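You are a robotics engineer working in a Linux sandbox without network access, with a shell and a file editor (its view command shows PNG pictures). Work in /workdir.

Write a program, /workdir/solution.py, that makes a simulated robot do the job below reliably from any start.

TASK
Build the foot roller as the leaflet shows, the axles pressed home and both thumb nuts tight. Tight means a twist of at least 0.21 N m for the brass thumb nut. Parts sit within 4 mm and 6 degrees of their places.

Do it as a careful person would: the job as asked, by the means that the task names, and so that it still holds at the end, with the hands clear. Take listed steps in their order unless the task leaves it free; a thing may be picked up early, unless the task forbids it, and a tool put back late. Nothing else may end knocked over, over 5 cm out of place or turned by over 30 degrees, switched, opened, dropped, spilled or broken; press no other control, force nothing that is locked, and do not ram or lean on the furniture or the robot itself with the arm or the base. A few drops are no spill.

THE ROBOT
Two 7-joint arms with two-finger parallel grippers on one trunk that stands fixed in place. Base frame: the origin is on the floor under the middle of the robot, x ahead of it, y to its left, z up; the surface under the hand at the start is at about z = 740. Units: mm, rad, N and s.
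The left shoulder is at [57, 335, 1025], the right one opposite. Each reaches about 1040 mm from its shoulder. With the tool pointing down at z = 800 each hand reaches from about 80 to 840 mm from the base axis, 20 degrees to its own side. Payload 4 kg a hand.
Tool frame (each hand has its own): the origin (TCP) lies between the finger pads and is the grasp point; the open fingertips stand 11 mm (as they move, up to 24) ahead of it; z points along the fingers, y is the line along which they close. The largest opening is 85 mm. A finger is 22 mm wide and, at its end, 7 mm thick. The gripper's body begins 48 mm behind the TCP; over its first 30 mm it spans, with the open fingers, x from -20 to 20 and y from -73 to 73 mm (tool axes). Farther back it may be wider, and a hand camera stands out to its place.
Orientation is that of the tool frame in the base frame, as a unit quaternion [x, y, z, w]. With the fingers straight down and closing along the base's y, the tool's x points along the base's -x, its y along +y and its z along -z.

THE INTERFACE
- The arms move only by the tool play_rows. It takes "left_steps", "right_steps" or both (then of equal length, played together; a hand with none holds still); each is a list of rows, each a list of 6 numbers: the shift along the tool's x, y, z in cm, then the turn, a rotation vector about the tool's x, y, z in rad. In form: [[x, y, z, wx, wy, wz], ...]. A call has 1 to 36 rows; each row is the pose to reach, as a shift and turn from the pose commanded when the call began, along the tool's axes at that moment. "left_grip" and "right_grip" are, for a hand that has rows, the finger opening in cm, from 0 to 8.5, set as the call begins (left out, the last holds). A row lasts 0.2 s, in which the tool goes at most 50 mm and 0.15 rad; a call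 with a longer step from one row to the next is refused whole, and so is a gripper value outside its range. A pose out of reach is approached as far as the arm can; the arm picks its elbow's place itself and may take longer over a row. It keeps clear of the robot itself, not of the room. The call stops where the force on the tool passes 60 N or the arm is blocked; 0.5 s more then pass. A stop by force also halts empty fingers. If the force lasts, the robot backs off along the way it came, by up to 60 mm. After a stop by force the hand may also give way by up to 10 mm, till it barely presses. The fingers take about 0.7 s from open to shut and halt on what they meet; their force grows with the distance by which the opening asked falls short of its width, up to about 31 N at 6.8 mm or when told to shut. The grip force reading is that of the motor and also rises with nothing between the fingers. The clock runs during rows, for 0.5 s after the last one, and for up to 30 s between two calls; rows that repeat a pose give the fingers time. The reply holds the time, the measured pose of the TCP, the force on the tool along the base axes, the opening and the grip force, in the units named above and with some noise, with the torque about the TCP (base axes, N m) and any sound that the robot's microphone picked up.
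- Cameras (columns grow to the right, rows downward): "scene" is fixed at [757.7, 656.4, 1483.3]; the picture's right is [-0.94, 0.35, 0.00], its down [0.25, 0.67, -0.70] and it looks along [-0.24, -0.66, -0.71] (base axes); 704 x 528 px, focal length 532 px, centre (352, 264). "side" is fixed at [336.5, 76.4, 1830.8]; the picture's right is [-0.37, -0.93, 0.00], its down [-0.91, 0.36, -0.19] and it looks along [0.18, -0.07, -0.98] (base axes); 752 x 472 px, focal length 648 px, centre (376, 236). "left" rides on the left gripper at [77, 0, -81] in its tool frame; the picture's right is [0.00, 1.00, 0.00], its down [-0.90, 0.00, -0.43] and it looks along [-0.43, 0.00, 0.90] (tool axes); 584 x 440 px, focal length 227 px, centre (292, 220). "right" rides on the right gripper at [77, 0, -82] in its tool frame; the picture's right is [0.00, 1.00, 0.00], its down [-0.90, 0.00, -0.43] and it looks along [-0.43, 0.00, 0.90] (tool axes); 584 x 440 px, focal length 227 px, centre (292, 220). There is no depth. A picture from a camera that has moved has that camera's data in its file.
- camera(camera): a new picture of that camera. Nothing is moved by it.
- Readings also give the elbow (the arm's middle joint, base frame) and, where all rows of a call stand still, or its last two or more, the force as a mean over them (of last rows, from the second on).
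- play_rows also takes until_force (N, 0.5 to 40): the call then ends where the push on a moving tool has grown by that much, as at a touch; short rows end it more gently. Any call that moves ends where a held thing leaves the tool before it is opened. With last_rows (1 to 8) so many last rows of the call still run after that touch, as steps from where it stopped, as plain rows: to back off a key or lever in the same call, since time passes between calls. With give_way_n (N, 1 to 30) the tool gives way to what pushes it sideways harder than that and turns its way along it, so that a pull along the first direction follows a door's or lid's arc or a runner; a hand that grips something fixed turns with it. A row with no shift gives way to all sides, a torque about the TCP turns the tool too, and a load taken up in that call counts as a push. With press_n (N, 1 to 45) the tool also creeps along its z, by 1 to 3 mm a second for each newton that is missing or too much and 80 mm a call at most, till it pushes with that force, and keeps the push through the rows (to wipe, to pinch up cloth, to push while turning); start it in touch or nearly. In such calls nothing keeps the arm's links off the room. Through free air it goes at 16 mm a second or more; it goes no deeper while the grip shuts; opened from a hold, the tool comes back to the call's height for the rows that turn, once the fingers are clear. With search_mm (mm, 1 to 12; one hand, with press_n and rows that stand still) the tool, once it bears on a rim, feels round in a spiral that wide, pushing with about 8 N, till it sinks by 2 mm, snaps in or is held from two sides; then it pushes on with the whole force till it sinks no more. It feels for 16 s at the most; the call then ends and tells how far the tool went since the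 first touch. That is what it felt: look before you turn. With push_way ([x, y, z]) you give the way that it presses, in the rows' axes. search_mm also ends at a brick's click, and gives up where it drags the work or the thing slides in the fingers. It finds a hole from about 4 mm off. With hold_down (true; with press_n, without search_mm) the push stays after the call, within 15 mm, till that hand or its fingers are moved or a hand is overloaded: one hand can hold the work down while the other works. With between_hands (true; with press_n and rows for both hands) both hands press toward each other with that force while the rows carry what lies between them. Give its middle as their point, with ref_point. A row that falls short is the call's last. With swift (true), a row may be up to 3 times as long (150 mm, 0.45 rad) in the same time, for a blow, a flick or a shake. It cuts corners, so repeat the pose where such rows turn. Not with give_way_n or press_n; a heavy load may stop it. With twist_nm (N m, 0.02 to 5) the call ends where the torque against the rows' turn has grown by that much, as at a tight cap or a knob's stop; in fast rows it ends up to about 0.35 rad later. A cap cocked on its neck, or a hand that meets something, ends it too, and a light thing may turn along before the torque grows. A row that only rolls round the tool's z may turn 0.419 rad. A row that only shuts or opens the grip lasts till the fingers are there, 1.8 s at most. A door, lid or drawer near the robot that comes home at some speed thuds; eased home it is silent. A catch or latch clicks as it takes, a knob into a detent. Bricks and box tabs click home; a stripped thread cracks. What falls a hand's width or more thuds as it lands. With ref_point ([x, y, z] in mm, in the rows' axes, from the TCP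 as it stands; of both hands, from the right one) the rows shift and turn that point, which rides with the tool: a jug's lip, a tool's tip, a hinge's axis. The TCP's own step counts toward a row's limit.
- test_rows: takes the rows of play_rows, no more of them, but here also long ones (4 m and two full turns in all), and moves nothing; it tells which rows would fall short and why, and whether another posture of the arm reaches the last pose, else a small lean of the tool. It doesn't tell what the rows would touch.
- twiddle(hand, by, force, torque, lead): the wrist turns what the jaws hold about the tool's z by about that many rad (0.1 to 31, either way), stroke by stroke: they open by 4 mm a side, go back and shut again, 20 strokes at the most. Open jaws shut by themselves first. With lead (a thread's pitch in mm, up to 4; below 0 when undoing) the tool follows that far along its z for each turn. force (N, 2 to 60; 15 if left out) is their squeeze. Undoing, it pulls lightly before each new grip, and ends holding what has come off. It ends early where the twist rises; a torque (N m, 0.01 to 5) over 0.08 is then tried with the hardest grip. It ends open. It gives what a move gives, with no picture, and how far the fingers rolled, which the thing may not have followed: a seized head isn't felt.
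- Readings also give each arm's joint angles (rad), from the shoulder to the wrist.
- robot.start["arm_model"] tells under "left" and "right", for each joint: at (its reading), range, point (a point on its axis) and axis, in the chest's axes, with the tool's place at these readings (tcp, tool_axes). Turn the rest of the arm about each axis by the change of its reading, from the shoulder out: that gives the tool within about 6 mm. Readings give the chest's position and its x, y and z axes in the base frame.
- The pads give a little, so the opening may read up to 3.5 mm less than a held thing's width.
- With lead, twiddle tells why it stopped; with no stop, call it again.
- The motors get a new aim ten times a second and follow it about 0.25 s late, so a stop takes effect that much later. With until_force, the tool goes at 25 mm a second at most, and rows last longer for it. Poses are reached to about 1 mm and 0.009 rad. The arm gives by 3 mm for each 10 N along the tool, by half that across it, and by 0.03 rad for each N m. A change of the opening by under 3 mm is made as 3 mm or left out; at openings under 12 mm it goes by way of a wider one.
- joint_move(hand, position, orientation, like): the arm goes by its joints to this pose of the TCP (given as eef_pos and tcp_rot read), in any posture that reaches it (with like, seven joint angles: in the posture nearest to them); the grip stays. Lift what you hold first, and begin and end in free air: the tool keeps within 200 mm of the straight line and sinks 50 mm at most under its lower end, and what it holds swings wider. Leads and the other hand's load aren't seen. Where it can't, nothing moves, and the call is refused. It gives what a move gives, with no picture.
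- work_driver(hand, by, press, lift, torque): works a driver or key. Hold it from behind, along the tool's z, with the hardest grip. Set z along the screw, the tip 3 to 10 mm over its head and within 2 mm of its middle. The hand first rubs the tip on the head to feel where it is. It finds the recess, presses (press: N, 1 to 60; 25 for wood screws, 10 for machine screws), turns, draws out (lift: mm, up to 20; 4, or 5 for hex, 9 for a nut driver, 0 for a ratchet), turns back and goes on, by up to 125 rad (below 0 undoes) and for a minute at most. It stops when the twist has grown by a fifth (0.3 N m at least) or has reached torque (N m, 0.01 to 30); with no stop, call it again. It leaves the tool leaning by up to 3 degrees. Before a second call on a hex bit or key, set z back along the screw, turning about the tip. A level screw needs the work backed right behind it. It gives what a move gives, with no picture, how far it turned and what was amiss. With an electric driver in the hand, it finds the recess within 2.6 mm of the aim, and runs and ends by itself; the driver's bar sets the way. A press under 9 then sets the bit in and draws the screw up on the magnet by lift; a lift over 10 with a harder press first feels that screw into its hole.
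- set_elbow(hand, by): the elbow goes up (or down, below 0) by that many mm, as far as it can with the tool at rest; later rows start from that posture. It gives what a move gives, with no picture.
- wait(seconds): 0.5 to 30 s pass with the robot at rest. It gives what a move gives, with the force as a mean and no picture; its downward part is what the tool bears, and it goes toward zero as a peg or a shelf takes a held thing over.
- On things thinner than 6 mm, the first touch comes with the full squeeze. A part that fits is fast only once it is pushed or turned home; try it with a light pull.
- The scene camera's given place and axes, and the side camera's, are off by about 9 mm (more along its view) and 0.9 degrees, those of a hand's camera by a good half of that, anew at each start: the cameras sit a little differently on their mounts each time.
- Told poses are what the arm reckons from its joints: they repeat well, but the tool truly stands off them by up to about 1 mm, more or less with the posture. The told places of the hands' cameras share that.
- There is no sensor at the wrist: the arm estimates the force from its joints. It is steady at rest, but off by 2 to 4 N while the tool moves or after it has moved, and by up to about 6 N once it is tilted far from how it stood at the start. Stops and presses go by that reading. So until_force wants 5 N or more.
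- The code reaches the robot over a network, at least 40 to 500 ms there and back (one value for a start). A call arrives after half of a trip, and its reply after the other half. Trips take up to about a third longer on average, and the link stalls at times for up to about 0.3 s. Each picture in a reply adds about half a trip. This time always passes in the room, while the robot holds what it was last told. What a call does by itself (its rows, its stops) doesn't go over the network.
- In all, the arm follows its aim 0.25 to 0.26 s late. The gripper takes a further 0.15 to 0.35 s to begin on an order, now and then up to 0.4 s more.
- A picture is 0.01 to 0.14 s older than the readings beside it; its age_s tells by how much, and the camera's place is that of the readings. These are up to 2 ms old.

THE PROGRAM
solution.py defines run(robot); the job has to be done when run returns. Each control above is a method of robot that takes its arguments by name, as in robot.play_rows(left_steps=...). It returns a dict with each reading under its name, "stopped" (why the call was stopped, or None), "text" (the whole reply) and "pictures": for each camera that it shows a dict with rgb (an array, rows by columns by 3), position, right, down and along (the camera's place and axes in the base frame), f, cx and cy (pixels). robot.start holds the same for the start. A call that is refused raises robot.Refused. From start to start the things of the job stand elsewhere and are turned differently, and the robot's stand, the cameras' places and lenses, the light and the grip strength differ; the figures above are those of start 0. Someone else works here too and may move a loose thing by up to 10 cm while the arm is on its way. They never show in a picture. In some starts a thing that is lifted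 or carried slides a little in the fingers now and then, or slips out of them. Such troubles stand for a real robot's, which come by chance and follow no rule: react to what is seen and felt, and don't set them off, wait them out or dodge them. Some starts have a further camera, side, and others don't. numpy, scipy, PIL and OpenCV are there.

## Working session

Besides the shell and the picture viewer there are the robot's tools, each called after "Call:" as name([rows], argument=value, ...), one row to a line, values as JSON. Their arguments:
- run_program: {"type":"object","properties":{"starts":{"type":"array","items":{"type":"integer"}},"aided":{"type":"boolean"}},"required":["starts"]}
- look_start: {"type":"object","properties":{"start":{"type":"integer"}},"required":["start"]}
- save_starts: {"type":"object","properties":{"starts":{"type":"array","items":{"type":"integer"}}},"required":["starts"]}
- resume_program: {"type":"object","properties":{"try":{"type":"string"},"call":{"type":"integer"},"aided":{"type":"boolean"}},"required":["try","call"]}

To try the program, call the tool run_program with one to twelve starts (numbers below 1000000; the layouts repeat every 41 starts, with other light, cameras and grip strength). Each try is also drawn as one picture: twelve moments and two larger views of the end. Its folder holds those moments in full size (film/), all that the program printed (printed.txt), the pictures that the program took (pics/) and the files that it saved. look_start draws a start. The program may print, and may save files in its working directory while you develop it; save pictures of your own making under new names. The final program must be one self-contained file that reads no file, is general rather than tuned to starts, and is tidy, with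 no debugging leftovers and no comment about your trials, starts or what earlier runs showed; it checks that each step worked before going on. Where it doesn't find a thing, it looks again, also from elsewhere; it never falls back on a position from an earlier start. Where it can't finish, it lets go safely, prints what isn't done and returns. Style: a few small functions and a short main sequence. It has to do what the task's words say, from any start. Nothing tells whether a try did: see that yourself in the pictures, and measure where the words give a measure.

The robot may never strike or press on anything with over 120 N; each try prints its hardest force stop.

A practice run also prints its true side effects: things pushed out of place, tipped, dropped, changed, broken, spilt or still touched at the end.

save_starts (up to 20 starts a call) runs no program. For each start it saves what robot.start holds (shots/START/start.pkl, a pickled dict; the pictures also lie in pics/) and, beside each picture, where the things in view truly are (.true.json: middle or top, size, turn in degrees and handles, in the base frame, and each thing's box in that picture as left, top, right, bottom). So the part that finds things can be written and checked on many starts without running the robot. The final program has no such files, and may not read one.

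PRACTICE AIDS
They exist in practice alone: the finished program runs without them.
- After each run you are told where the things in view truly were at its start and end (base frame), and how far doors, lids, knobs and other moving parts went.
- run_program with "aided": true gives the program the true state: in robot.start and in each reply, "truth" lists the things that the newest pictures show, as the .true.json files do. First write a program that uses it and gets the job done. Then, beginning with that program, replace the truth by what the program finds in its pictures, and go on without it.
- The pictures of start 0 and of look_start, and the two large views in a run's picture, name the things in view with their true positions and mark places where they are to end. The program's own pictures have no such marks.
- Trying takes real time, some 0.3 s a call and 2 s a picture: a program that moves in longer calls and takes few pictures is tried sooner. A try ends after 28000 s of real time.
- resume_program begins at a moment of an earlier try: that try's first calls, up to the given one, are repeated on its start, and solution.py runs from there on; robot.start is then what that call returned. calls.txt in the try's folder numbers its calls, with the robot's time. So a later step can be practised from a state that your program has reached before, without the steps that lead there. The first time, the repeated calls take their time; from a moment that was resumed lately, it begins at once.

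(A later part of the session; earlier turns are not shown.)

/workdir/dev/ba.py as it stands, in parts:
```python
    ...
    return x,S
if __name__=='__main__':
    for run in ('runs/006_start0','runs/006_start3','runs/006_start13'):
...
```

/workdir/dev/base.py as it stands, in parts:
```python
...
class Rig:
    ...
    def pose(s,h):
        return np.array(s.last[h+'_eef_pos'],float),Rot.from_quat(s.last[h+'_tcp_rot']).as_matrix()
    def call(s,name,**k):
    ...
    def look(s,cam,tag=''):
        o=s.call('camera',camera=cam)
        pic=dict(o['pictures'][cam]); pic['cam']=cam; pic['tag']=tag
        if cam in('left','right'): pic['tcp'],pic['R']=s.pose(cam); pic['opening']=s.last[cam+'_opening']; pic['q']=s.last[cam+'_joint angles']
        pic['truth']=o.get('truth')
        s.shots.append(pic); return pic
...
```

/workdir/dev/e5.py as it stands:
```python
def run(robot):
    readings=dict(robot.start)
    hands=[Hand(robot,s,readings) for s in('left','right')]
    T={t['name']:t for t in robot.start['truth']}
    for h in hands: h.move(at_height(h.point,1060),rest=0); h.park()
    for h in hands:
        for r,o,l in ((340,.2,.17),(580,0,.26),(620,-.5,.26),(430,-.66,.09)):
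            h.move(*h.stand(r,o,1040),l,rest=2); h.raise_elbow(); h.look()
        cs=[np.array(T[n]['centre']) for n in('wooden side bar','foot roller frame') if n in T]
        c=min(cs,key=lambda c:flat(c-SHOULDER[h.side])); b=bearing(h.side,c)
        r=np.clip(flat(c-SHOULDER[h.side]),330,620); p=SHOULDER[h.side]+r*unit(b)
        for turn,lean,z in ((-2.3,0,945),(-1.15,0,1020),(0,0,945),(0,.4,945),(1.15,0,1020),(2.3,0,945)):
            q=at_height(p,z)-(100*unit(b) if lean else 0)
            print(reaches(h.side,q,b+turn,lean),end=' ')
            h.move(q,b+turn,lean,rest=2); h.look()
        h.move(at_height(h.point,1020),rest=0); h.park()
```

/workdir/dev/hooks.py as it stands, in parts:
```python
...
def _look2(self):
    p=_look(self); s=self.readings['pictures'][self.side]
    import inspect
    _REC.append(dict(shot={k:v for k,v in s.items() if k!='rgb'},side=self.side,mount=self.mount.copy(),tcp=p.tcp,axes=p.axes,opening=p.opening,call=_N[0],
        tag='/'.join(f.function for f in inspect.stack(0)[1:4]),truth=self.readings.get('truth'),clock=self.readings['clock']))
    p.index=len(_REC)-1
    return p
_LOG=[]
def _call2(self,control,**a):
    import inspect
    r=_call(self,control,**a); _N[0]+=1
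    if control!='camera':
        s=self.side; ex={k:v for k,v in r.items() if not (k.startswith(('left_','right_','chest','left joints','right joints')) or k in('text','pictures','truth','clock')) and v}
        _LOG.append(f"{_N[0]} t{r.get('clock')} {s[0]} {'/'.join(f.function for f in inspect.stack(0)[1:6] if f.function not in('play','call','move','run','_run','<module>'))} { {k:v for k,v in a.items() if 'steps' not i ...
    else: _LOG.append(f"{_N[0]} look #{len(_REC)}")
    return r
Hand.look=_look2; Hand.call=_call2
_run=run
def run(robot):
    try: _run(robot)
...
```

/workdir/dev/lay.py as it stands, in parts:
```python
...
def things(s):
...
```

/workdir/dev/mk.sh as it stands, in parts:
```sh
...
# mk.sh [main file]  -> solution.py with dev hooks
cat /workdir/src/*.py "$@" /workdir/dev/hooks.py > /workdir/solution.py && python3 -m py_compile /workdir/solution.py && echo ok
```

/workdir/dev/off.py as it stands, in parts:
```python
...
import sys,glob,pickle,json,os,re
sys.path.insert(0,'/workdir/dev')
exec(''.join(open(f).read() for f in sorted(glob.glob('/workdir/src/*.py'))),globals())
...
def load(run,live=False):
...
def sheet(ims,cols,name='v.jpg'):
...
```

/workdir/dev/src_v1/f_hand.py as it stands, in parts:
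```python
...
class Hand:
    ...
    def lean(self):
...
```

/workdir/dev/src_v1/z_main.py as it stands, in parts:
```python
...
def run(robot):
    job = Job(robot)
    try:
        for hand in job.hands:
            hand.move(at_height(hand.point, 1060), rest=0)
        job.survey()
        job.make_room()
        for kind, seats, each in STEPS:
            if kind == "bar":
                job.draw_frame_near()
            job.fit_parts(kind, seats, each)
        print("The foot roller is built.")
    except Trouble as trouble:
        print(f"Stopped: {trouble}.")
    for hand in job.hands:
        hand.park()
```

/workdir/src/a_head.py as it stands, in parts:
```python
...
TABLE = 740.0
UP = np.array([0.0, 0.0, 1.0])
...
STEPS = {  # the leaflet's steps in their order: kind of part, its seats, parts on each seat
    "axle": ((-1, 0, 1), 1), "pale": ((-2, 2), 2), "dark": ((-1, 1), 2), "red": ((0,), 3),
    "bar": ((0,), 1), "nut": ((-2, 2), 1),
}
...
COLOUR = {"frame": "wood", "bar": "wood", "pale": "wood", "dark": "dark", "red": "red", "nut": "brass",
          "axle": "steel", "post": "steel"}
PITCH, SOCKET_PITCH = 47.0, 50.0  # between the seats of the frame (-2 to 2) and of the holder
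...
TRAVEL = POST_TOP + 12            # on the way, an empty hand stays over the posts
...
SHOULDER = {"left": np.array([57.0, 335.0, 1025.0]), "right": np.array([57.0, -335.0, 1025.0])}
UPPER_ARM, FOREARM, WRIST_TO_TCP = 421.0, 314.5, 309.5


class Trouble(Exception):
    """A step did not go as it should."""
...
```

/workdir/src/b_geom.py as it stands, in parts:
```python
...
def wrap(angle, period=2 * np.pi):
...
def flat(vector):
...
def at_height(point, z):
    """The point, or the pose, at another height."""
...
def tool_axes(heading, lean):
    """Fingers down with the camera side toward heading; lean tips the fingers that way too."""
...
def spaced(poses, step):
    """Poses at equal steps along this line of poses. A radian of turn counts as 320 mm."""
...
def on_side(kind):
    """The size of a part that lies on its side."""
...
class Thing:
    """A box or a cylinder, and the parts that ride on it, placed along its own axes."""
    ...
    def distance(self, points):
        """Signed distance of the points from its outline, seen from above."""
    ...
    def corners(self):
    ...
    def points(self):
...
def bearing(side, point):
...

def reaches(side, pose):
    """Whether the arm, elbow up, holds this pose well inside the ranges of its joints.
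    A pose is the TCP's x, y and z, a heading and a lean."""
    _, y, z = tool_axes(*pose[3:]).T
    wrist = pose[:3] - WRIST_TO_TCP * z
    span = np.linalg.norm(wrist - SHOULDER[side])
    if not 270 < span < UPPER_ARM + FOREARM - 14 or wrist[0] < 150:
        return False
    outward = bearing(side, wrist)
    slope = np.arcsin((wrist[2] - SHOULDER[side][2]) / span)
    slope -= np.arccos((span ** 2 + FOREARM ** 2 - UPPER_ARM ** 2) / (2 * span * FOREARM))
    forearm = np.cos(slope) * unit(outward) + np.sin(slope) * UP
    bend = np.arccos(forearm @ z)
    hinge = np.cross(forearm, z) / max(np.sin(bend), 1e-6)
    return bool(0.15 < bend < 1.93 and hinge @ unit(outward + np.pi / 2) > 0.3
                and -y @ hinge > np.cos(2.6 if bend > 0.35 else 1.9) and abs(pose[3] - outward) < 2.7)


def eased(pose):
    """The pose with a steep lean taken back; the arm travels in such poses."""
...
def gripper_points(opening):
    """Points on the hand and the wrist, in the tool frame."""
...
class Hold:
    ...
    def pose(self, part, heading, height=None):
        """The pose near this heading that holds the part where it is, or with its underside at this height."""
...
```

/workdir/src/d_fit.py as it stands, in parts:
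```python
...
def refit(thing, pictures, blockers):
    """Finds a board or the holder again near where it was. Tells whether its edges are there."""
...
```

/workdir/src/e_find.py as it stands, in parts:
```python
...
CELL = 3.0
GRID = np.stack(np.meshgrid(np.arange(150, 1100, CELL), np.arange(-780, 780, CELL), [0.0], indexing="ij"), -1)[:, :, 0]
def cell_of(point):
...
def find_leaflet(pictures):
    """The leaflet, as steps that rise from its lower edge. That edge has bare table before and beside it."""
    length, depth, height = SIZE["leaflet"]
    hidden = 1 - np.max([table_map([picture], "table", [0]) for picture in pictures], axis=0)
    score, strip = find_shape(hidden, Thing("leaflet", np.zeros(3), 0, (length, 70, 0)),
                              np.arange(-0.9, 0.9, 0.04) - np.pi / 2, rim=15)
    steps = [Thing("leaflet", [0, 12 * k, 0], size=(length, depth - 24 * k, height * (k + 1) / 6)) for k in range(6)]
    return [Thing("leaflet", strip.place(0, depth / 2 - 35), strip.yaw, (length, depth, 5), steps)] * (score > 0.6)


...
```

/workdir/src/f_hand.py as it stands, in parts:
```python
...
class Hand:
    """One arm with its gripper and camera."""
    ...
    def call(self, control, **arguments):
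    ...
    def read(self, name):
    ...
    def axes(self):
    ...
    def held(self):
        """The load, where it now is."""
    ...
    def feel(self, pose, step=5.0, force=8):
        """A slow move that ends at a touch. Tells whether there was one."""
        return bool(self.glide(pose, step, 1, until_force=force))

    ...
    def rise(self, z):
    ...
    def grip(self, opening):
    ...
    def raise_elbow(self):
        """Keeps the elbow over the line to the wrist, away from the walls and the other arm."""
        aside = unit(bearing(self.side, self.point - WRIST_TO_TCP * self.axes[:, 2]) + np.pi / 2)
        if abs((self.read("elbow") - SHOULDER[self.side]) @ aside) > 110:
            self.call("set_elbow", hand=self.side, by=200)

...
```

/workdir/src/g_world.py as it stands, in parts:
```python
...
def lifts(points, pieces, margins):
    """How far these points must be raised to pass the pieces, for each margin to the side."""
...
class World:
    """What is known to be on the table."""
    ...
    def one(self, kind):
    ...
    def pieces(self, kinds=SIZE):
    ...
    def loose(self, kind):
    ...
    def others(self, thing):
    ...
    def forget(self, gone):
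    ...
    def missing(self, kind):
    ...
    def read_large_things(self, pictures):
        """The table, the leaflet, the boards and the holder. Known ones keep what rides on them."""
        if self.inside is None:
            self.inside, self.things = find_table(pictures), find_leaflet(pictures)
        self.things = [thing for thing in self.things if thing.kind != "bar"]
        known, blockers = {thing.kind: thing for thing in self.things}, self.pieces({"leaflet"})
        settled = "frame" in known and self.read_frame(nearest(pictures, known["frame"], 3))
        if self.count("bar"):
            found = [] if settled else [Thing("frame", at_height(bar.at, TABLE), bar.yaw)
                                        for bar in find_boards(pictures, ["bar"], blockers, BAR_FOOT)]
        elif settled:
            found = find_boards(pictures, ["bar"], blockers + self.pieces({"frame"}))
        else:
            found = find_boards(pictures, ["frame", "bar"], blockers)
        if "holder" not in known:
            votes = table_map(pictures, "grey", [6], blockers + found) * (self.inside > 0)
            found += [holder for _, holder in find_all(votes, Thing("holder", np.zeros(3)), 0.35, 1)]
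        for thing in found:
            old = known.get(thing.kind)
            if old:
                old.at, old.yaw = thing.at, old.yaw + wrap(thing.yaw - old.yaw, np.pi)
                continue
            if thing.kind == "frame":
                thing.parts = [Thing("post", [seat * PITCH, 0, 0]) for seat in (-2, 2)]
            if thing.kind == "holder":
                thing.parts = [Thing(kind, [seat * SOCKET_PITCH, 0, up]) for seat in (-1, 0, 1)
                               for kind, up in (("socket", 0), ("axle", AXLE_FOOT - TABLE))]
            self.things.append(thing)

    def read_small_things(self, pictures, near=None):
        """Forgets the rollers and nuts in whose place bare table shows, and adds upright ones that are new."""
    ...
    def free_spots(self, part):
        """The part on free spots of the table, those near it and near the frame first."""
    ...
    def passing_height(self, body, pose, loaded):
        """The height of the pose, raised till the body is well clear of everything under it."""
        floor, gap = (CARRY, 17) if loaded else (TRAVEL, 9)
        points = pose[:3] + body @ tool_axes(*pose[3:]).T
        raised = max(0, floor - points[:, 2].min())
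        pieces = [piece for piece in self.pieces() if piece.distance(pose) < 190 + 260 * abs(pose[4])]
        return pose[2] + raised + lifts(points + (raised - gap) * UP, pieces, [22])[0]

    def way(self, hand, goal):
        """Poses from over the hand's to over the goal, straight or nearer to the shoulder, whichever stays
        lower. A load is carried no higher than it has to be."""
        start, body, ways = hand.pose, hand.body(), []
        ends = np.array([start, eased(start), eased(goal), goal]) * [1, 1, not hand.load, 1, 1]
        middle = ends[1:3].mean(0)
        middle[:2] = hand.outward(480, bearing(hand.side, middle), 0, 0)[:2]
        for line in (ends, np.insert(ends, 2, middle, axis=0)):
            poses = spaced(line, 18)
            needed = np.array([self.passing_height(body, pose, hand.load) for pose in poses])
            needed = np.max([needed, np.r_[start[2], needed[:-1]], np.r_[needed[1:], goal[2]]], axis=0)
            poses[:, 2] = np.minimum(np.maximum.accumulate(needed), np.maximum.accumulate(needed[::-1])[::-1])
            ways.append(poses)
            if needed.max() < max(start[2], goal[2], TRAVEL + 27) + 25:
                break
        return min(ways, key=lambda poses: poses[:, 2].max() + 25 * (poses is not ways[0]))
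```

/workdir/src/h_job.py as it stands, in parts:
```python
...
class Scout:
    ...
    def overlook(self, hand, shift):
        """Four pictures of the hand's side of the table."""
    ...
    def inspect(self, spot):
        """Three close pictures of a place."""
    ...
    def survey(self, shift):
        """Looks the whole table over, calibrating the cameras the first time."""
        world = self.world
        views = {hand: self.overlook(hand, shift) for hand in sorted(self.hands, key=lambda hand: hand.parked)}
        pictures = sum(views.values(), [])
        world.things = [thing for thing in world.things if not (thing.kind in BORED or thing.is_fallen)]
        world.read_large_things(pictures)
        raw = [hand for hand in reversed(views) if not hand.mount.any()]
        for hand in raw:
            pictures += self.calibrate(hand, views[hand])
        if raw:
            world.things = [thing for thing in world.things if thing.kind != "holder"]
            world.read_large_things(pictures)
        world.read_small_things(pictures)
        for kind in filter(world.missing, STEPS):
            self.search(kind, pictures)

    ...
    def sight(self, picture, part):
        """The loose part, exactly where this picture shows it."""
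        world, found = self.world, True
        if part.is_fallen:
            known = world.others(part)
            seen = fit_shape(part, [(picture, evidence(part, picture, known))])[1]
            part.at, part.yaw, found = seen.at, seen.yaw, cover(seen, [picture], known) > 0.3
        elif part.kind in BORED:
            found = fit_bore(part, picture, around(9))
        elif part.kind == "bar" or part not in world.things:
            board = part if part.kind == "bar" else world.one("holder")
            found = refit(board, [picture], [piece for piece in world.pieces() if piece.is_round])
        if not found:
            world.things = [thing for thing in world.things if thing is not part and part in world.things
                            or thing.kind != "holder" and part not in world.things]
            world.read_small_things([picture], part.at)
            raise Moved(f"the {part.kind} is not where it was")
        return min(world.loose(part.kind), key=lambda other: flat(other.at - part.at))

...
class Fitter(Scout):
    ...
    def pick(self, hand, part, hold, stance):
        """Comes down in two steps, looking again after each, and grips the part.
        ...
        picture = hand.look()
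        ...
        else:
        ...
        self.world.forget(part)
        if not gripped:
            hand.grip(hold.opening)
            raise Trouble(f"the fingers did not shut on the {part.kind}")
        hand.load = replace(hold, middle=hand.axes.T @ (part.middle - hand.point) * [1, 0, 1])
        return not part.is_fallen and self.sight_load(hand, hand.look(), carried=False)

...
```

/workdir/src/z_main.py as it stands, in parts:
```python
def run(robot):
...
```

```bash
        """The hand, part, hold and stance by which one of the parts is easiest to bring on."""
        def later_cost(hand, part, hold):
            if part.is_fallen:
                in_the_way = self.world.one("frame").distance(part.points()).min() < 5
                return (6 if hold.stood_up() else 12) - 30 * in_the_way
            if (hand, hold.lean) in onward and not hold.along:
                return onward[hand, hold.lean][1].cost
            return 8 if part.kind == "axle" else 4

        options = [(later_cost(hand, part, hold) + 0.3 * hand.parked, hand, part, hold)
                   for part in parts for hold in holds(part) for hand in self.hands]
        least, best = np.inf, None
        for cost, hand, part, hold in sorted(options, key=lambda option: option[0] + option[3].cost):
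            stance = self.world.stance(hand.side, part, hold) if cost + hold.cost < least else None
            if stance and cost + stance.cost < least:
                least, best = cost + stance.cost, (hand, part, hold, stance)
        if not best:
            raise Trouble("no such part is within reach" if parts else "no such part is in sight")
        return best

    def bring_on(self, kind, seats):
        """Takes a part to its seat, or else to a spot from which it is easier to bring on."""
        onward = self.seatings(kind, seats)
        if not onward:
            raise Trouble(f"no hand has room at the {kind}'s seat")
        hand, part, hold, stance = self.choose(self.world.loose(kind), onward)
        seating = None if hold.along else onward.get((hand, hold.lean))
        if seating and kind == "bar":
            across = np.r_[70 * unit(seating[1].heading + np.pi / 2), 0, 0]
            over = at_height(seating[1].pose, TRAVEL + 27)
            self.sight_frame([self.look_from(hand, pose) for pose in (over + across, over, over - across)
                              if reaches(hand.side, pose)])

        def suits(place):
            return any(self.world.stance(other.side, place, way) for way in holds(place) for other in self.hands
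                       if way.cost < 1.2 and (way.stood_up() if place.is_lying
                                              else not way.along and (other, way.lean) in onward))

        if self.pick(hand, part, hold, stance) and seating:
            self.mount(hand, *seating)
        else:
            self.set_aside(hand, suits)

    def fit_parts(self, kind):
        """Fits the parts of one of the leaflet's steps, and then makes them fast, the farthest first."""
        if seats := self.world.open_seats(kind):
            self.bring_on(kind, seats)
        elif self.slack:
            job = max(self.slack, key=lambda job: flat(self.world.seat(*job).at))
            (self.tighten if job[0] == "nut" else self.press_home)(job[1])
            self.slack.remove(job)
        return not (self.world.open_seats(kind) or self.slack)

    def make_room(self, shift=0.0):
        """Moves the bar and the nuts if they would be hemmed in by the built frame, or by its shift."""
        frame, later = self.world.one("frame"), World()
        later.inside = self.world.inside

        def free(part):
            length, width = (260, 52) if part.is_round else (224, 36)
            built = Thing("frame", frame.place(shift / 2), frame.yaw, (length + abs(shift), width, 146))
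            later.things = self.world.pieces({"leaflet", "holder"}) + [built]
            return (built.distance(part.points()).min() > 35 * bool(shift)
                    and any(later.stance(hand.side, part, hold_of(part, lean)) for hand in self.hands
                            for lean in (LEANS if part.is_round else [0.0])))

        hemmed = [part for part in self.world.loose("bar") + self.world.loose("nut") if not (part.is_fallen or free(part))]
        if hemmed:
            hand, *way = self.choose(hemmed, {})
            self.pick(hand, *way)
            self.set_aside(hand, free)
        return not hemmed

    def draw_frame_near(self):
        """Pulls the frame along its length till upright hands reach both studs and its middle."""
        frame, home = self.world.one("frame"), self.world.one("frame").at
        for shift in sorted(np.arange(-240, 241, 20), key=abs):
            frame.at = home + shift * unit(frame.yaw)
            reached = all(self.seatings(kind, [seat]) for kind, seat in (("bar", 0), ("nut", -2), ("nut", 2)))
            frame.at = home
            if reached:
                break
        else:
            raise Trouble("the frame is out of reach")
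        if shift and self.make_room(shift):
            self.pull_frame(shift + 12 * np.sign(shift))
        return not shift

    def pull_frame(self, shift):
        """Takes the frame by the top roller at its leading end."""
        frame = self.world.one("frame")
        spot = np.sign(shift) * 2 * PITCH, 0, frame.size[2] + SIZE["pale"][2]
        roller = Thing("pale", frame.place(*spot))
        hold = hold_of(roller, 0.0)
        ways = [(stance, hand) for hand in self.hands if (stance := self.world.stance(hand.side, roller, hold))]
        if not ways:
            raise Trouble("no hand reaches the frame")
        self.trying, hand = min(ways, key=lambda way: way[0].cost)
        self.sight_frame([self.look_from(hand, at_height(self.trying.pose, TRAVEL + 27))], [roller])
        pose = hold.pose(Thing("pale", frame.place(*spot)), self.trying.heading)
        hand.move(at_height(pose, TRAVEL + 27), rest=3, grip=hold.opening)
        if hand.feel(pose) or hand.grip(0) < hold.width - 6:
            hand.let_go()
            raise Trouble("the fingers did not get hold of the frame")
        hand.feel(pose + np.r_[shift * unit(frame.yaw), 0, 0], force=25)
        frame.at = at_height(frame.at + hand.point - pose[:3], TABLE)
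        hand.let_go()
        self.unsure = True

    def persist(self, step, *arguments):
        """Repeats a step till its end is reached. After a trouble the hands are emptied and look again."""
        troubles = 0
        for _ in range(30):
            try:
                self.trying = None
                for hand in self.hands:
                    if hand.load:
                        self.set_aside(hand)
                if self.unsure:
                    self.survey(troubles % 3 / 2)
                    self.unsure = False
                if step(*arguments):
                    return
            except (Trouble, self.hands[0].robot.Refused) as trouble:
                print(f"Trouble: {trouble}.")
                self.world.shunned += [self.trying.pose] if self.trying else []
                self.unsure |= not isinstance(trouble, Moved) or any(map(self.world.missing, STEPS))
                troubles += 1
                if troubles > 8:
                    break
        raise Trouble("too many attempts")

    def withdraw(self):
        """Lowers whatever is still held till it rests, lets go and takes the hands away."""
        for hand in self.hands:
            try:
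                if hand.load:
                    hand.feel(at_height(hand.pose, hand.point[2] + TABLE - hand.held.at[2]))
                    hand.let_go()
                self.park(hand)
            except (Trouble, hand.robot.Refused) as trouble:
                print(f"Trouble: {trouble}.")

    def undone(self):
        return ([f"{kind} on seat {seat} is missing" for kind in STEPS for seat in self.world.open_seats(kind)]
                + [f"{kind} on seat {seat} is not fast" for kind, seat in self.slack])


E
cat > src/z_main.py <<'E'
def run(robot):
    job = Job(robot)
    try:
        job.persist(job.make_room)
        for kind in STEPS:
            if kind == "bar":
                job.persist(job.draw_frame_near)
            job.persist(job.fit_parts, kind)
        print("The foot roller is built.")
    except Trouble as trouble:
        print(f"Stopped after {trouble}. Not done: {'; '.join(job.undone())}.")
    job.withdraw()
E
dev/mk.sh; wc -l src/*.py
```

```text
ok
   54 src/a_head.py
  238 src/b_geom.py
   80 src/c_pic.py
  156 src/d_fit.py
   88 src/e_find.py
  125 src/f_hand.py
  212 src/g_world.py
  456 src/h_job.py
   12 src/z_main.py
 1421 total
```

```bash
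cd /workdir && python3 - <<'E'
s=open('src/h_job.py').read()
old=s[s.index("        elif part.kind == \"bar\" or part not in world.things:"):s.index("            world.read_small_things([picture], part.at)\n            raise Moved")]
new='''        elif part.kind == "bar":
            found = refit(part, [picture], world.others(part))
        elif part not in world.things:
            rods = [piece for piece in world.pieces() if piece.is_round]
            if not refit(world.one("holder"), [picture], rods):
                raise Trouble("the holder is not where it was")
        if not found:
            world.forget(part)
'''
s=s.replace(old,new)
s=s.replace('''            world.things = [thing for thing in world.things if thing.kind != "holder"]
''','')
s=s.replace('''        if not gripped:
            hand.grip(hold.opening)
''','''        if not gripped:
            hand.left = part
            hand.grip(hold.opening)
''')
open('src/h_job.py','w').write(s)
s=open('src/g_world.py').read()
s=s.replace('''        if "holder" not in known:''','''        if "holder" not in known or any(part.kind == "axle" for part in known["holder"].parts):''')
open('src/g_world.py','w').write(s)
s=open('src/z_main.py').read()
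s=s.replace('''    try:
''','''    try:
        for hand in job.hands:
            hand.rise(1050)
''')
open('src/z_main.py','w').write(s)
s=open('dev/hooks.py').read()
s=s.replace("h{self.heading:.3f} l{self.lean:.3f}","h{self.pose[3]:.3f} l{self.pose[4]:.3f}").replace("not in('play','call','move','run','_run','<module>')","not in('play','call','move','run','_run','<module>','glide','persist','fit_parts','bring_on','_run_code')").replace("stack(0)[1:6]","stack(0)[1:8]").replace("stack(0)[1:4]","stack(0)[1:5]")
s=s.replace("if not (k.startswith(","if not (k.startswith('stopped in') or k.startswith(")
s=s.replace("_run=run\n","""import builtins as _b
def print(*a):
    _LOG[-1]+='  ## '+' '.join(map(str,a)); _b.print(f'[{_N[0]}]',*a)
_run=run
""")
open('dev/hooks.py','w').write(s)
E
cat > dev/mock.py <<'E'
"""kinematic mock: checks the planner over the true layouts.  mock.py [-d PROB] [-s SEED] starts"""
import sys; sys.path.insert(0,'/workdir/dev')
from off import *
import off, time, io, contextlib, argparse
KIND={'foot roller frame':'frame','wooden side bar':'bar','pale ribbed roller':'pale','dark knobbed roller':'dark','red fluted roller':'red','brass thumb nut':'nut'}
class Refused(Exception): pass
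class Robot:
    Refused=Refused
    def __init__(s):
        s.p={'left':np.array([415.,196,1085]),'right':np.array([415.,-200,1085])}
        s.R={k:tool_axes(np.pi,0) for k in s.p}; s.h={'left':-np.pi,'right':np.pi}; s.o={k:85. for k in s.p}; s.t=0; s.n=0; s.job=None; s.log=[]; s.drop=False; s.fallen=[]
        s.start=s.reply()
    def reply(s,**k):
        r=dict(stopped=None,clock=s.t); r.update(k)
        for d in s.p:
            r[d+'_eef_pos']=s.p[d].copy(); r[d+'_tcp_rot']=Rotation.from_matrix(s.R[d]).as_quat(); r[d+'_opening']=s.o[d]
            r[d+'_joint angles']=[0]*6+[(s.h[d]-bearing(d,s.p[d]))*(-1 if d=='left' else 1)]; r[d+'_elbow']=SHOULDER[d]+UP*400
        return r
    def play_rows(s,**k):
        d='left' if 'left_steps' in k else 'right'; rows=np.array(k[d+'_steps']); assert len(rows)<=36,len(rows)
        p0,R0=s.p[d].copy(),s.R[d].copy(); s.n+=1; s.t+=1.0
        hand=[h for h in s.job.hands if h.side==d][0]
        if d+'_grip' in k:
            g=k[d+'_grip']*10; assert 0<=g<=85
            s.o[d]=g if g else s.width
        body=hand.body() if hand.load else gripper_points(round(s.o[d])); pieces=s.job.world.pieces()
        cut=s.rng.integers(len(rows)) if s.drop and hand.load and len(rows)>4 and 'until_force' not in k else -1
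        for i,r in enumerate(rows):
            p=p0+R0@r[:3]*10; R=R0@Rotation.from_rotvec(r[3:]).as_matrix()
            step=np.linalg.norm(p-s.p[d]); assert step<=50,step
            assert Rotation.from_matrix(s.R[d].T@R).magnitude()<=0.15
            if flat(p-s.p[d])>4 and 'until_force' not in k:
                pts=(p+s.p[d])/2+body@R.T
                for q in pieces:
                    if q.distance(p)<330 and lifts(pts,[q],[3])[0]>0: s.log.append(f'HIT{d[0]}-{q.kind}{p.round()}')
            s.h[d]+=wrap(np.arctan2(R[0,1],-R[1,1])-s.h[d]); s.p[d],s.R[d]=p,R; s.t+=max(.2,step/25*('until_force' in k))
            w=p-WRIST_TO_TCP*R[:,2]
            if np.linalg.norm(w-SHOULDER[d])>UPPER_ARM+FOREARM-3: s.log.append(f'far{d[0]}{p.round()}')
            if abs(s.h[d]-bearing(d,w))>2.95 and s.n>8: s.log.append(f'roll{d[0]}{s.h[d]-bearing(d,w):.2f}')
            if i==cut:
                s.drop=False; s.o[d]=0.; kind=hand.load.kind; w=s.job.world
                for _ in range(999):
                    t=Thing(kind,at_height(p,TABLE)+np.r_[s.rng.normal(0,45,2),0],s.rng.uniform(0,6.3),on_side(kind) if kind not in('bar','nut') else None)
                    if kind=='bar': t.yaw=hand.held.yaw+s.rng.normal(0,.2)
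                    if w.inside[cell_of(t.at)]>25 and all(q.distance(t.points()).min()>0 for q in pieces+s.fallen): break
                s.fallen.append(t); return s.reply(stopped='the held thing left the tool')
        if k.get('until_force')==6: s.p[d][2]+=12
        return s.reply(heard='snap' if k.get('until_force')==40 else None)
    def camera(s,camera): s.t+=.6; return s.reply()
    def twiddle(s,**k): s.t+=150; return s.reply(stopped='the twist at the wrist rose to the torque asked for')
    def set_elbow(s,**k): return s.reply()
def world_of(w,n):
    T=truth_of(n); w.things=[]
    for t in T:
        at=np.r_[t['centre'][:2],TABLE]; k=KIND.get(t['name'])
        if k: w.things.append(Thing(k,at,np.radians(t['yaw']) if k in('frame','bar') else 0))
    ax=np.array([t['centre'] for t in T if 'axle' in t['name']]); c=ax.mean(0); d=max(ax-c,key=flat)
    w.things.append(Thing('holder',at_height(c,TABLE),np.arctan2(d[1],d[0]),parts=[Thing(kind,[seat*SOCKET_PITCH,0,up]) for seat in(-1,0,1) for kind,up in(('socket',0),('axle',6))]))
    w.one('frame').parts=[Thing('post',[s*PITCH,0,0]) for s in(-2,2)]
    pts=np.concatenate([t.corners() for t in w.things]); top=np.zeros(GRID.shape[:2],np.uint8)
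    cv2.fillConvexPoly(top,cv2.convexHull(np.array([cell_of(p)[::-1] for p in pts],np.int32)),1); top=cv2.dilate(top,np.ones((30,30),np.uint8))
    w.inside=CELL*(cv2.distanceTransform(top,cv2.DIST_L2,5)-cv2.distanceTransform(1-top,cv2.DIST_L2,5))
    while len(w.loose('nut'))<2: w.things.append(next(w.free_spots(Thing('nut',[500,-250,TABLE]))))
def trial(n,prob,seed):
    rb=Robot(); rb.rng=np.random.default_rng(n+1000*seed); ev=[]
    class J(Job):
        def __init__(s,r): super().__init__(r); rb.job=s
        def survey(s,*a):
            for h in s.hands: s.overlook(h,0)
            if s.world.inside is None: world_of(s.world,n); s.world.read_small_things=lambda *a,**k:None
            for t in rb.fallen: s.inspect(t.at); s.world.things.append(t); ev.append('FELL')
            rb.fallen=[]
        def sight(s,p,part): return part
        def sight_frame(s,*a): rb.width=35
        def sight_load(s,*a,**k): return True
        def pick(s,h,part,hold,st):
            rb.width=hold.width; ev.append(f'{h.side[0]}{part.kind[0]}'+'_'*part.is_lying+(f'~{hold.lean}' if hold.lean else '')+'E'*bool(hold.yaw)+(f'?{st.cost-2*hold.lean**2:.1f}' if st.cost-2*hold.lean**2>1.2 else ''))
            r=super().pick(h,part,hold,st); rb.drop=rb.rng.random()<prob and not part.is_lying; return r
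        def put_down(s,h,place,st): ev.append('UP' if st.pose[4]>.8 else 'DOWN'); super().put_down(h,place,st)
        def mount(s,h,seat,st): ev[-1]+=(f'v{st.fall:.0f}' if st.fall else '')+(f'!{st.cost:.1f}' if st.cost>1 else ''); super().mount(h,seat,st)
        def pull_frame(s,d): ev.append(f'DRAG{d:.0f}'); super().pull_frame(d)
    G=run.__globals__; old=G['Job'],G['cover']; G['Job']=J; G['cover']=lambda *a:1; look=Hand.look; Hand.look=lambda s:s.call('camera',camera=s.side) and None
    t=time.time(); out=io.StringIO()
    try:
        with contextlib.redirect_stdout(out): run(rb)
    finally: G['Job'],G['cover']=old; Hand.look=look
    lines=[l for l in out.getvalue().split('\n') if l and not l.startswith('nut') and 'slipped' not in l and 'built' not in l]
    if A.short: ev=[e for e in ev if e[0] not in 'lr' or '_' in e or '?' in e or '!' in e]
    print(n,f'cpu{time.time()-t:.0f} sim{rb.t:.0f} n{rb.n}',' '.join(ev),[l[:70] for l in dict.fromkeys(lines)] or '',rb.log[:2] or '',flush=True)
    return rb
if __name__=='__main__':
    ap=argparse.ArgumentParser(); ap.add_argument('-d',type=float,default=0); ap.add_argument('-s',type=int,default=0); ap.add_argument('--short',action='store_true'); ap.add_argument('n',type=int,nargs='*'); A=ap.parse_args()
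    for n in A.n or range(40): trial(n,A.d,A.s)
E
export OMP_NUM_THREADS=1; timeout 500 python3 dev/mock.py 0 1 11 && timeout 300 python3 dev/mock.py -d .2 3
```

```text
Traceback (most recent call last):
  File "/workdir/dev/mock.py", line 93, in <module>
    for n in A.n or range(40): trial(n,A.d,A.s)
                               ~~~~~^^^^^^^^^^^
  File "/workdir/dev/mock.py", line 85, in trial
    with contextlib.redirect_stdout(out): run(rb)
                                          ~~~^^^^
  File "<string>", line 1421, in run
  File "<string>", line 1385, in persist
  File "<string>", line 1310, in fit_parts
  File "<string>", line 1302, in bring_on
  File "/workdir/dev/mock.py", line 78, in pick
    r=super().pick(h,part,hold,st); rb.drop=rb.rng.random()<prob and not part.is_lying; return r
  File "<string>", line 1124, in pick
  File "<string>", line 982, in travel
  File "<string>", line 966, in go
  File "<string>", line 945, in way
  File "<string>", line 933, in passing_height
  File "<string>", line 172, in distance
ValueError: operands could not be broadcast together with shapes (5,) (3,) 
```

```bash
cd /workdir && sed -i 's/piece.distance(pose) < 190/piece.distance(pose[:3]) < 190/' src/g_world.py && export OMP_NUM_THREADS=1; timeout 500 python3 dev/mock.py 0 1 11 && timeout 300 python3 dev/mock.py -d .2 3
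```

```text
0 cpu5 sim880 n242 ra ra ra rpv35 lp lpv35 lp ldv19 ld ldv19 ld~0.15 lr~0.15v39 rrv1 rr rb rn rn  
1 cpu3 sim909 n255 la~0.15 la~0.3 la~0.45!1.4 lpv35 lp lp~0.45v32 lp~0.45 ldv19 ld ld~0.3v25 ld~0.3 lr~0.15v39 lr~0.15v3 lr~0.15 DRAG132 lb ln ln  
11 cpu5 sim901 n250 ra ra ra rpv35 rp lpv35 lp ldv19 ld ldv19 ld lr~0.15v39 rrv1 rr rb rn rn~-0.3 DOWN rn  
3 cpu3 sim176 n72 ra FELL ra ra ra_~-0.45?2.1 ['Trouble: there is no free spot for the axle.', 'Stopped after too many attempts. Not done: axle on seat 0 is missing; '] 
```

```bash
cd /workdir && cat > dev/t12.py <<'E'
import sys; sys.path.insert(0,'dev')
from off import *
import time
ims=[]
for run in sorted(glob.glob('runs/012_*'))[:12]:
    name=os.path.basename(run); P,m=load(name,live=True); w=World(); t0=time.time()
    w.read_large_things(P[:8]); w.read_large_things(P[:16]); w.read_small_things(P[:16])
    print(name,[k for k in STEPS if w.missing(k)],len(w.things),f'{time.time()-t0:.1f}s',len(list(w.free_spots(Thing('nut',[0,0,TABLE])))))
    pickle.dump((w.inside,[(t.kind,t.at,t.yaw,t.size,[(q.kind,q.at,q.size) for q in t.parts]) for t in w.things]),open(f'dev/world{name[9:]}.pkl','wb'))
    im=np.zeros(GRID.shape[:2]+(3,),np.uint8); im[w.inside>0]=(120,70,30); im[w.inside>70]=(150,100,50)
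    for q in w.pieces(): im[q.distance(GRID)<0]={'wood':(90,180,255),'red':(0,0,255),'dark':(30,30,30),'brass':(0,255,255),'steel':(255,255,255)}.get(COLOUR.get(q.kind),(160,160,160))
    ims.append(cv2.resize(im[::-1,::-1],None,fx=.75,fy=.75,interpolation=cv2.INTER_AREA))
sheet(ims,3)
E
OMP_NUM_THREADS=1 python3 dev/t12.py
```

```text
AttributeError: 'Thing' object has no attribute 'cos'

The above exception was the direct cause of the following exception:

Traceback (most recent call last):
  File "/workdir/dev/t12.py", line 7, in <module>
    w.read_large_things(P[:8]); w.read_large_things(P[:16]); w.read_small_things(P[:16])
    ~~~~~~~~~~~~~~~~~~~^^^^^^^
  File "<string>", line 845, in read_large_things
  File "<string>", line 603, in find_boards
  File "<string>", line 545, in table_map
  File "<string>", line 339, in view
  File "<string>", line 179, in corners
  File "<string>", line 159, in middle
  File "<string>", line 81, in tool_axes
TypeError: loop of ufunc does not support argument 0 of type Thing which has no callable cos method
```

View /workdir/dev/v.jpg

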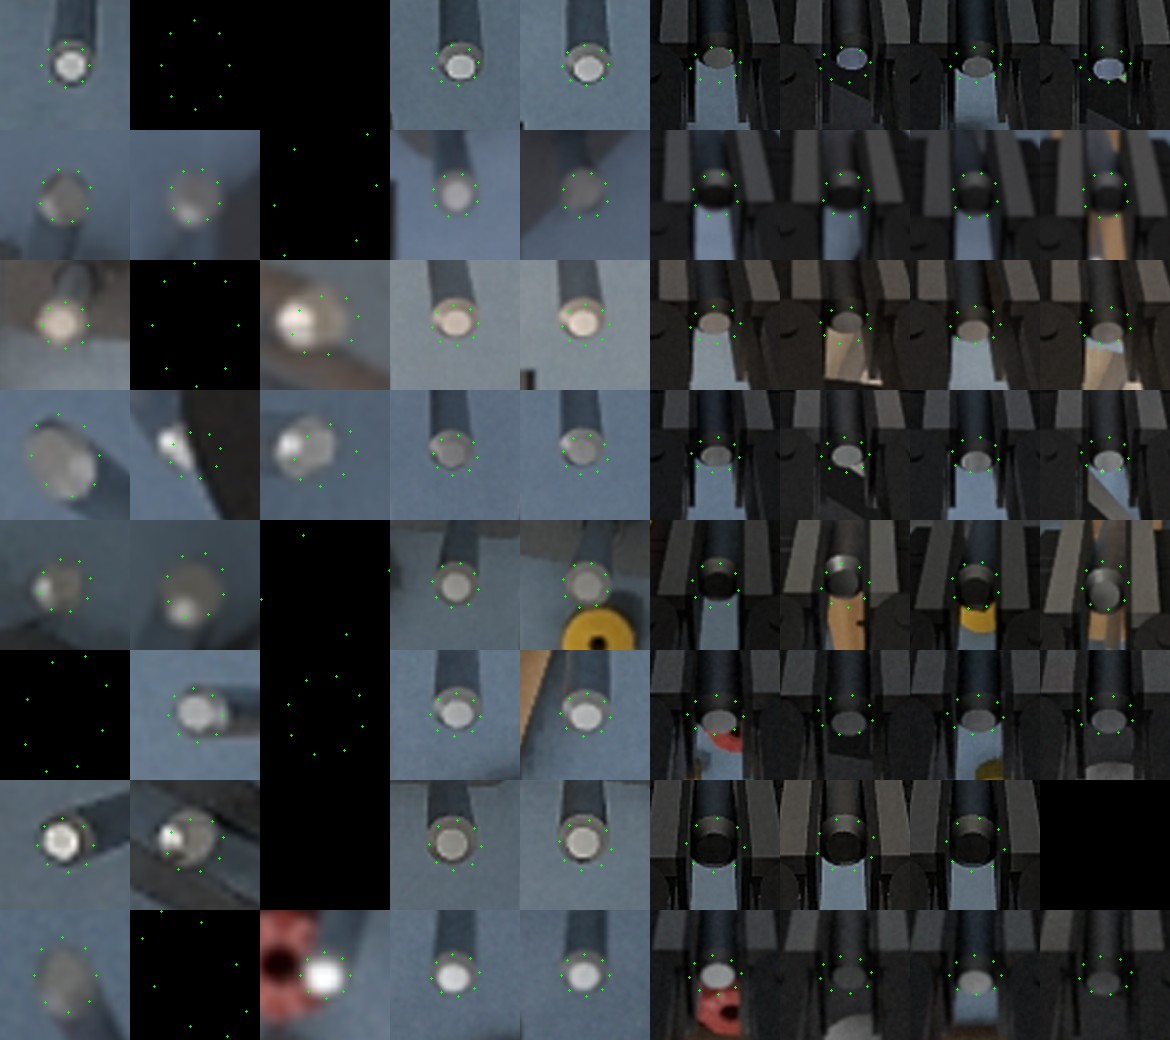

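```bash
cd /workdir && sed -i 's/(length, depth, 5), steps)/(length, depth, 5), parts=steps)/' src/e_find.py && OMP_NUM_THREADS=1 python3 dev/t12.py
```

```text
012_start0 [] 17 6.7s 524
012_start1 [] 17 6.6s 458
012_start11 [] 17 6.1s 430
012_start15 [] 17 6.2s 485
012_start16 [] 17 6.1s 437
012_start2 [] 17 6.0s 429
012_start22 [] 17 6.3s 448
012_start28 [] 17 6.3s 441
012_start34 [] 17 6.3s 520
012_start36 [] 17 6.3s 464
012_start6 [] 17 6.3s 491
012_start9 [] 17 6.3s 464
```

View /workdir/dev/v.jpg

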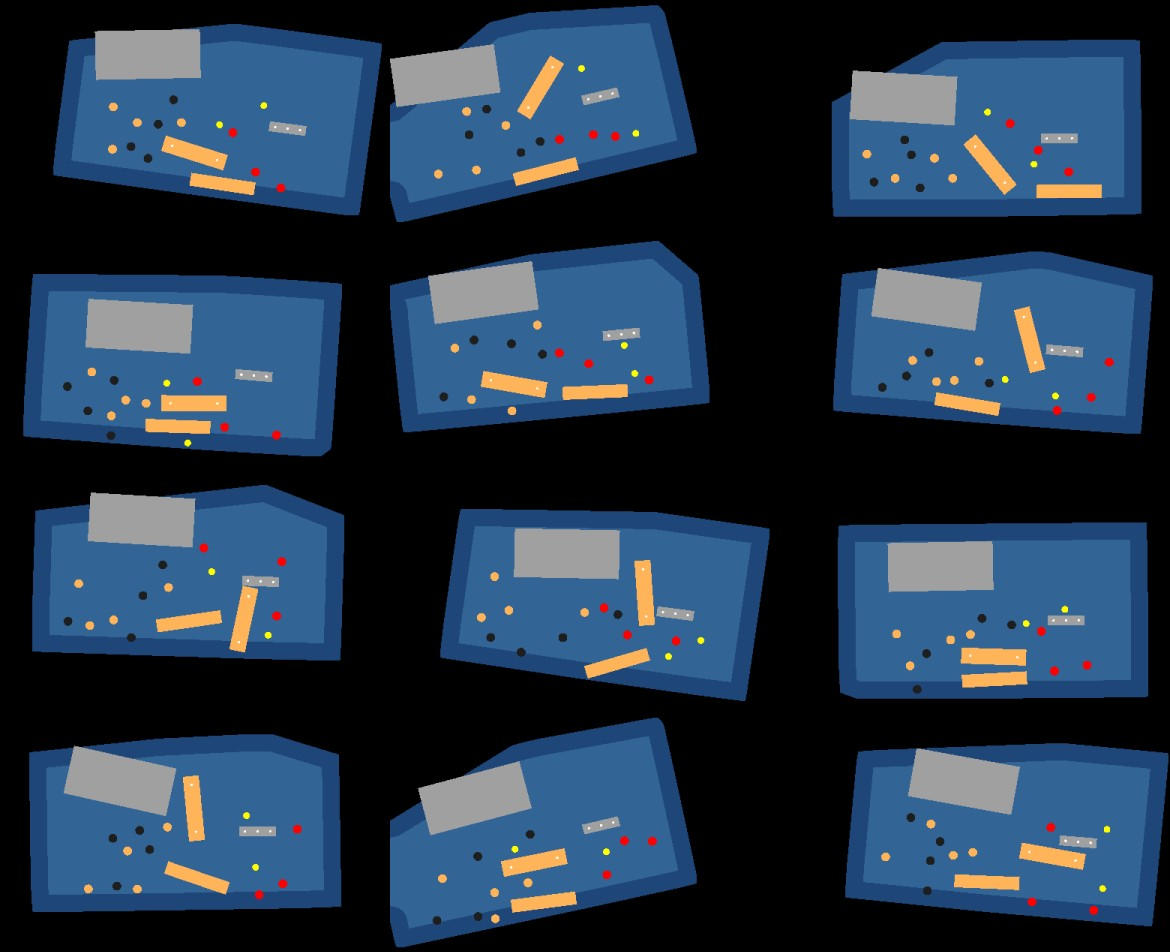

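```bash
cd /workdir && python3 - <<'E'
s=open('dev/mock.py').read()
s=s.replace("""def world_of(w,n):
""","""def world_of(w,n):
    if os.path.exists(f'/workdir/dev/worldx{n}.pkl'.replace('x','t')):
        w.inside,T=pickle.load(open(f'/workdir/dev/worldt{n}.pkl','rb'))
        w.things=[Thing(k,at,yaw,size,parts=[Thing(a,b,size=c) for a,b,c in parts]) for k,at,yaw,size,parts in T]; return
""").replace("np.ones((30,30),np.uint8)","np.ones((60,70),np.uint8)")
open('dev/mock.py','w').write(s)
E
ls dev/world*; export OMP_NUM_THREADS=1; (timeout 560 python3 dev/mock.py --short -d .2 0 1 2 6 9 11 > /tmp/a.txt 2>&1 &  timeout 560 python3 dev/mock.py --short -d .2 15 16 22 28 34 36 > /tmp/b.txt 2>&1; wait); cat /tmp/a.txt /tmp/b.txt
```

```text
dev/world0.pkl
dev/world1.pkl
dev/world11.pkl
dev/world15.pkl
dev/world16.pkl
dev/world2.pkl
dev/world22.pkl
dev/world28.pkl
dev/world34.pkl
dev/world36.pkl
dev/world6.pkl
dev/world9.pkl
0 cpu9 sim1494 n484 FELL ra_~-0.45 UP FELL lp_ DOWN lp_~-0.45 UP FELL lp_ DOWN rp_~-0.45 UP FELL rd_~-0.45 UP FELL FELL DOWN FELL  
1 cpu6 sim907 n360 la~0.45!1.4 FELL la_?4.0 DOWN la_~-0.45 UP FELL lp_ DOWN lp_~-0.45 UP FELL ld_~-0.45 UP FELL ['Trouble: no such part is within reach.', 'Stopped after too many attempts. Not done: dark on seat -1 is missing;'] ['farl[738. 318. 929.]', 'farl[739. 318. 929.]']
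2 cpu5 sim1193 n364 FELL lp_~-0.45 UP FELL rr_ DOWN rr_~-0.45 UP DOWN DOWN DRAG72 rn?3.1  ['farr[ 727. -323.  929.]', 'farr[ 727. -323.  929.]']
6 cpu5 sim623 n247 FELL ['Trouble: no such part is within reach.', 'Stopped after too many attempts. Not done: dark on seat -1 is missing;'] ['farr[ 541.  120. 1039.]', 'farr[ 515.  155. 1039.]']
9 cpu5 sim1010 n290 FELL ld_~-0.45 UP DOWN  ['farl[ 526. -345.  956.]', 'farl[ 532. -337.  955.]']
11 cpu5 sim375 n150 FELL ['Trouble: no such part is within reach.', 'Stopped after too many attempts. Not done: axle on seat -1 is missing;'] 
15 cpu7 sim1138 n344 DOWN FELL ra_ DOWN ra_~-0.45 UP FELL rr_~-0.3 DOWN rr_~-0.45 UP rb?3.0  
16 cpu9 sim1526 n485 FELL la_~-0.45?2.2 UP FELL FELL lp_~-0.45?1.4 UP FELL lp_~-0.45?3.4 UP lp_~0.3?1.3 DOWN lp_~-0.45 UP FELL ld_~-0.45 UP FELL ld_~-0.45 UP FELL  ['farr[ 529.  196. 1041.]', 'farr[ 513.  222. 1026.]']
22 cpu8 sim1419 n451 FELL ra_?4.8 DOWN ra_~-0.45 UP FELL lp_~-0.45 UP FELL lp_~-0.45 UP FELL FELL ld_~-0.45 UP ld_~-0.45 UP DOWN  ['farl[606. -95. 946.]', 'farl[605. -82. 945.]']
28 cpu10 sim1652 n543 FELL lp~0.6v69!1.2 FELL lp_~-0.45?5.4 UP lp_E DOWN lp_~-0.45?3.5 UP FELL rp_~-0.45 UP FELL rd_ DOWN rd_~-0.45 UP FELL FELL rr_~-0.45 UP rr_ DOWN rr_~-0.45 UP FELL rr_~-0.3E DOWN lr_~-0.45 UP rn?3.0 rn?3.1  ['farr[708. -99. 835.]', 'farr[ 707. -100.  835.]']
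34 cpu6 sim1107 n332 DOWN FELL lr_~0.3?1.3 DOWN lr_~-0.45 UP FELL  
36 cpu10 sim1940 n651 FELL FELL ra_~-0.45 UP FELL ra_~-0.45?3.1 UP ra_~-0.45?1.4 UP FELL FELL lp_~-0.45 UP lp_E DOWN rp_~-0.45 UP FELL rp_~0.3 DOWN rp_~-0.45 UP FELL rp_E DOWN lp_~-0.45 UP FELL FELL ld_~-0.45 UP rd_~0.3 DOWN rd_~-0.45 UP DOWN DRAG172  ['farr[661.  49. 933.]', 'farr[656.  46. 934.]']
```

```bash
cd /workdir && python3 - <<'E'
s=open('dev/mock.py').read()
s=s.replace("f'/workdir/dev/worldx{n}.pkl'.replace('x','t')","f'/workdir/dev/world{n}.pkl'").replace("worldt{n}","world{n}")
s=s.replace("    if A.short:","""    for t in rb.job.world.things:
        if t.kind in STEPS and t.is_lying or t.kind=='bar':
            q=sorted(rb.job.world.others(t),key=lambda q:q.distance(t.points()).min())[:2]
            lines.append(f"{t.kind}{t.at[:2].round()}y{wrap(t.yaw,np.pi):.1f} "+' '.join(f'{a.kind}{a.distance(t.points()).min():.0f}' for a in q))
    if A.short:""")
open('dev/mock.py','w').write(s)
s=open('src/g_world.py').read()
a=s.index("    def way(self, hand, goal):")
s=s[:a]+'''    def way(self, hand, goal):
        """Poses from over the hand's to over the goal: straight, or by a place nearer to the shoulder if that
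        stays lower or better within reach. A load is carried no higher than it has to be."""
        start, body, ways = hand.pose, hand.body(), []
        ends = np.array([start, eased(start), eased(goal), goal]) * [1, 1, not hand.load, 1, 1]
        middle = hand.outward(480, bearing(hand.side, ends.mean(0)), ends[:, 2].mean(), 0)
        turns = [middle + [0, 0, 0, end[3] - bearing(hand.side, end), 0] for end in (start, goal)]
        for detour, line in ((0, ends), (25, np.insert(ends, 2, turns, axis=0))):
            poses = spaced(line, 18)
            needed = np.array([self.passing_height(body, pose, hand.load) for pose in poses])
            needed = np.max([needed, np.r_[start[2], needed[:-1]], np.r_[needed[1:], goal[2]]], axis=0)
            poses[:, 2] = np.minimum(np.maximum.accumulate(needed), np.maximum.accumulate(needed[::-1])[::-1])
            strained = sum(span(hand.side, pose) > LONGEST_SPAN + 6 for pose in poses)
            ways.append((needed.max() + detour + 100 * strained, poses))
            if ways[0][0] < max(start[2], goal[2], TRAVEL + 27) + 25:
                break
        return min(ways, key=lambda way: way[0])[1]


'''
open('src/g_world.py','w').write(s)
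s=open('src/b_geom.py').read()
a=s.index("def reaches(side, pose):"); b=s.index("    forearm = np.cos(slope)")
s=s[:a]+'''def wrist_of(pose):
    """A pose is the TCP's x, y and z, a heading and a lean."""
    return pose[:3] - WRIST_TO_TCP * tool_axes(*pose[3:])[:, 2]


def span(side, pose):
    return np.linalg.norm(wrist_of(pose) - SHOULDER[side])


def reaches(side, pose):
    """Whether the arm, elbow up, holds this pose well inside the ranges of its joints."""
    (_, y, z), wrist, length = tool_axes(*pose[3:]).T, wrist_of(pose), span(side, pose)
    if not 270 < length < LONGEST_SPAN or wrist[0] < 150:
        return False
    outward = bearing(side, wrist)
    slope = np.arcsin((wrist[2] - SHOULDER[side][2]) / length)
    slope -= np.arccos((length ** 2 + FOREARM ** 2 - UPPER_ARM ** 2) / (2 * length * FOREARM))
'''+s[b:]
open('src/b_geom.py','w').write(s)
s=open('src/a_head.py').read()
s=s.replace("UPPER_ARM, FOREARM, WRIST_TO_TCP = 421.0, 314.5, 309.5\n","UPPER_ARM, FOREARM, WRIST_TO_TCP = 421.0, 314.5, 309.5\nLONGEST_SPAN = UPPER_ARM + FOREARM - 14\n")
open('src/a_head.py','w').write(s)
s=open('src/f_hand.py').read()
s=s.replace("bearing(self.side, self.point - WRIST_TO_TCP * self.axes[:, 2])","bearing(self.side, wrist_of(self.pose))")
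open('src/f_hand.py','w').write(s)
E
cat > dev/m2.sh <<'E'
export OMP_NUM_THREADS=1; cd /workdir; (timeout 570 python3 dev/mock.py --short "$@" 0 1 2 6 9 11 > /tmp/a.txt 2>&1 &  timeout 570 python3 dev/mock.py --short "$@" 15 16 22 28 34 36 > /tmp/b.txt 2>&1; wait); cat /tmp/a.txt /tmp/b.txt | sed -e 's/FELL //g; s/~-0.45//g; s/Stopped after too many attempts.*seat -\?[0-9] is[^,]*//; s/Trouble: //g'
E
bash dev/m2.sh -d .2
```

```text
Traceback (most recent call last):
  File "/workdir/dev/mock.py", line 100, in <module>
    for n in A.n or range(40): trial(n,A.d,A.s)
                               ~~~~~^^^^^^^^^^^
  File "/workdir/dev/mock.py", line 96, in trial
    print(n,f'cpu{time.time()-t:.0f} sim{rb.t:.0f} n{rb.n}',' '.join(ev),[l[:70] for l in dict.fromkeys(lines)] or '',rb.log[:2] or '',flush=True)
                  ~~~~~~~~~~~^~
TypeError: unsupported operand type(s) for -: 'float' and 'Thing'
Traceback (most recent call last):
  File "/workdir/dev/mock.py", line 100, in <module>
    for n in A.n or range(40): trial(n,A.d,A.s)
                               ~~~~~^^^^^^^^^^^
  File "/workdir/dev/mock.py", line 96, in trial
    print(n,f'cpu{time.time()-t:.0f} sim{rb.t:.0f} n{rb.n}',' '.join(ev),[l[:70] for l in dict.fromkeys(lines)] or '',rb.log[:2] or '',flush=True)
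                  ~~~~~~~~~~~^~
TypeError: unsupported operand type(s) for -: 'float' and 'Thing'
```

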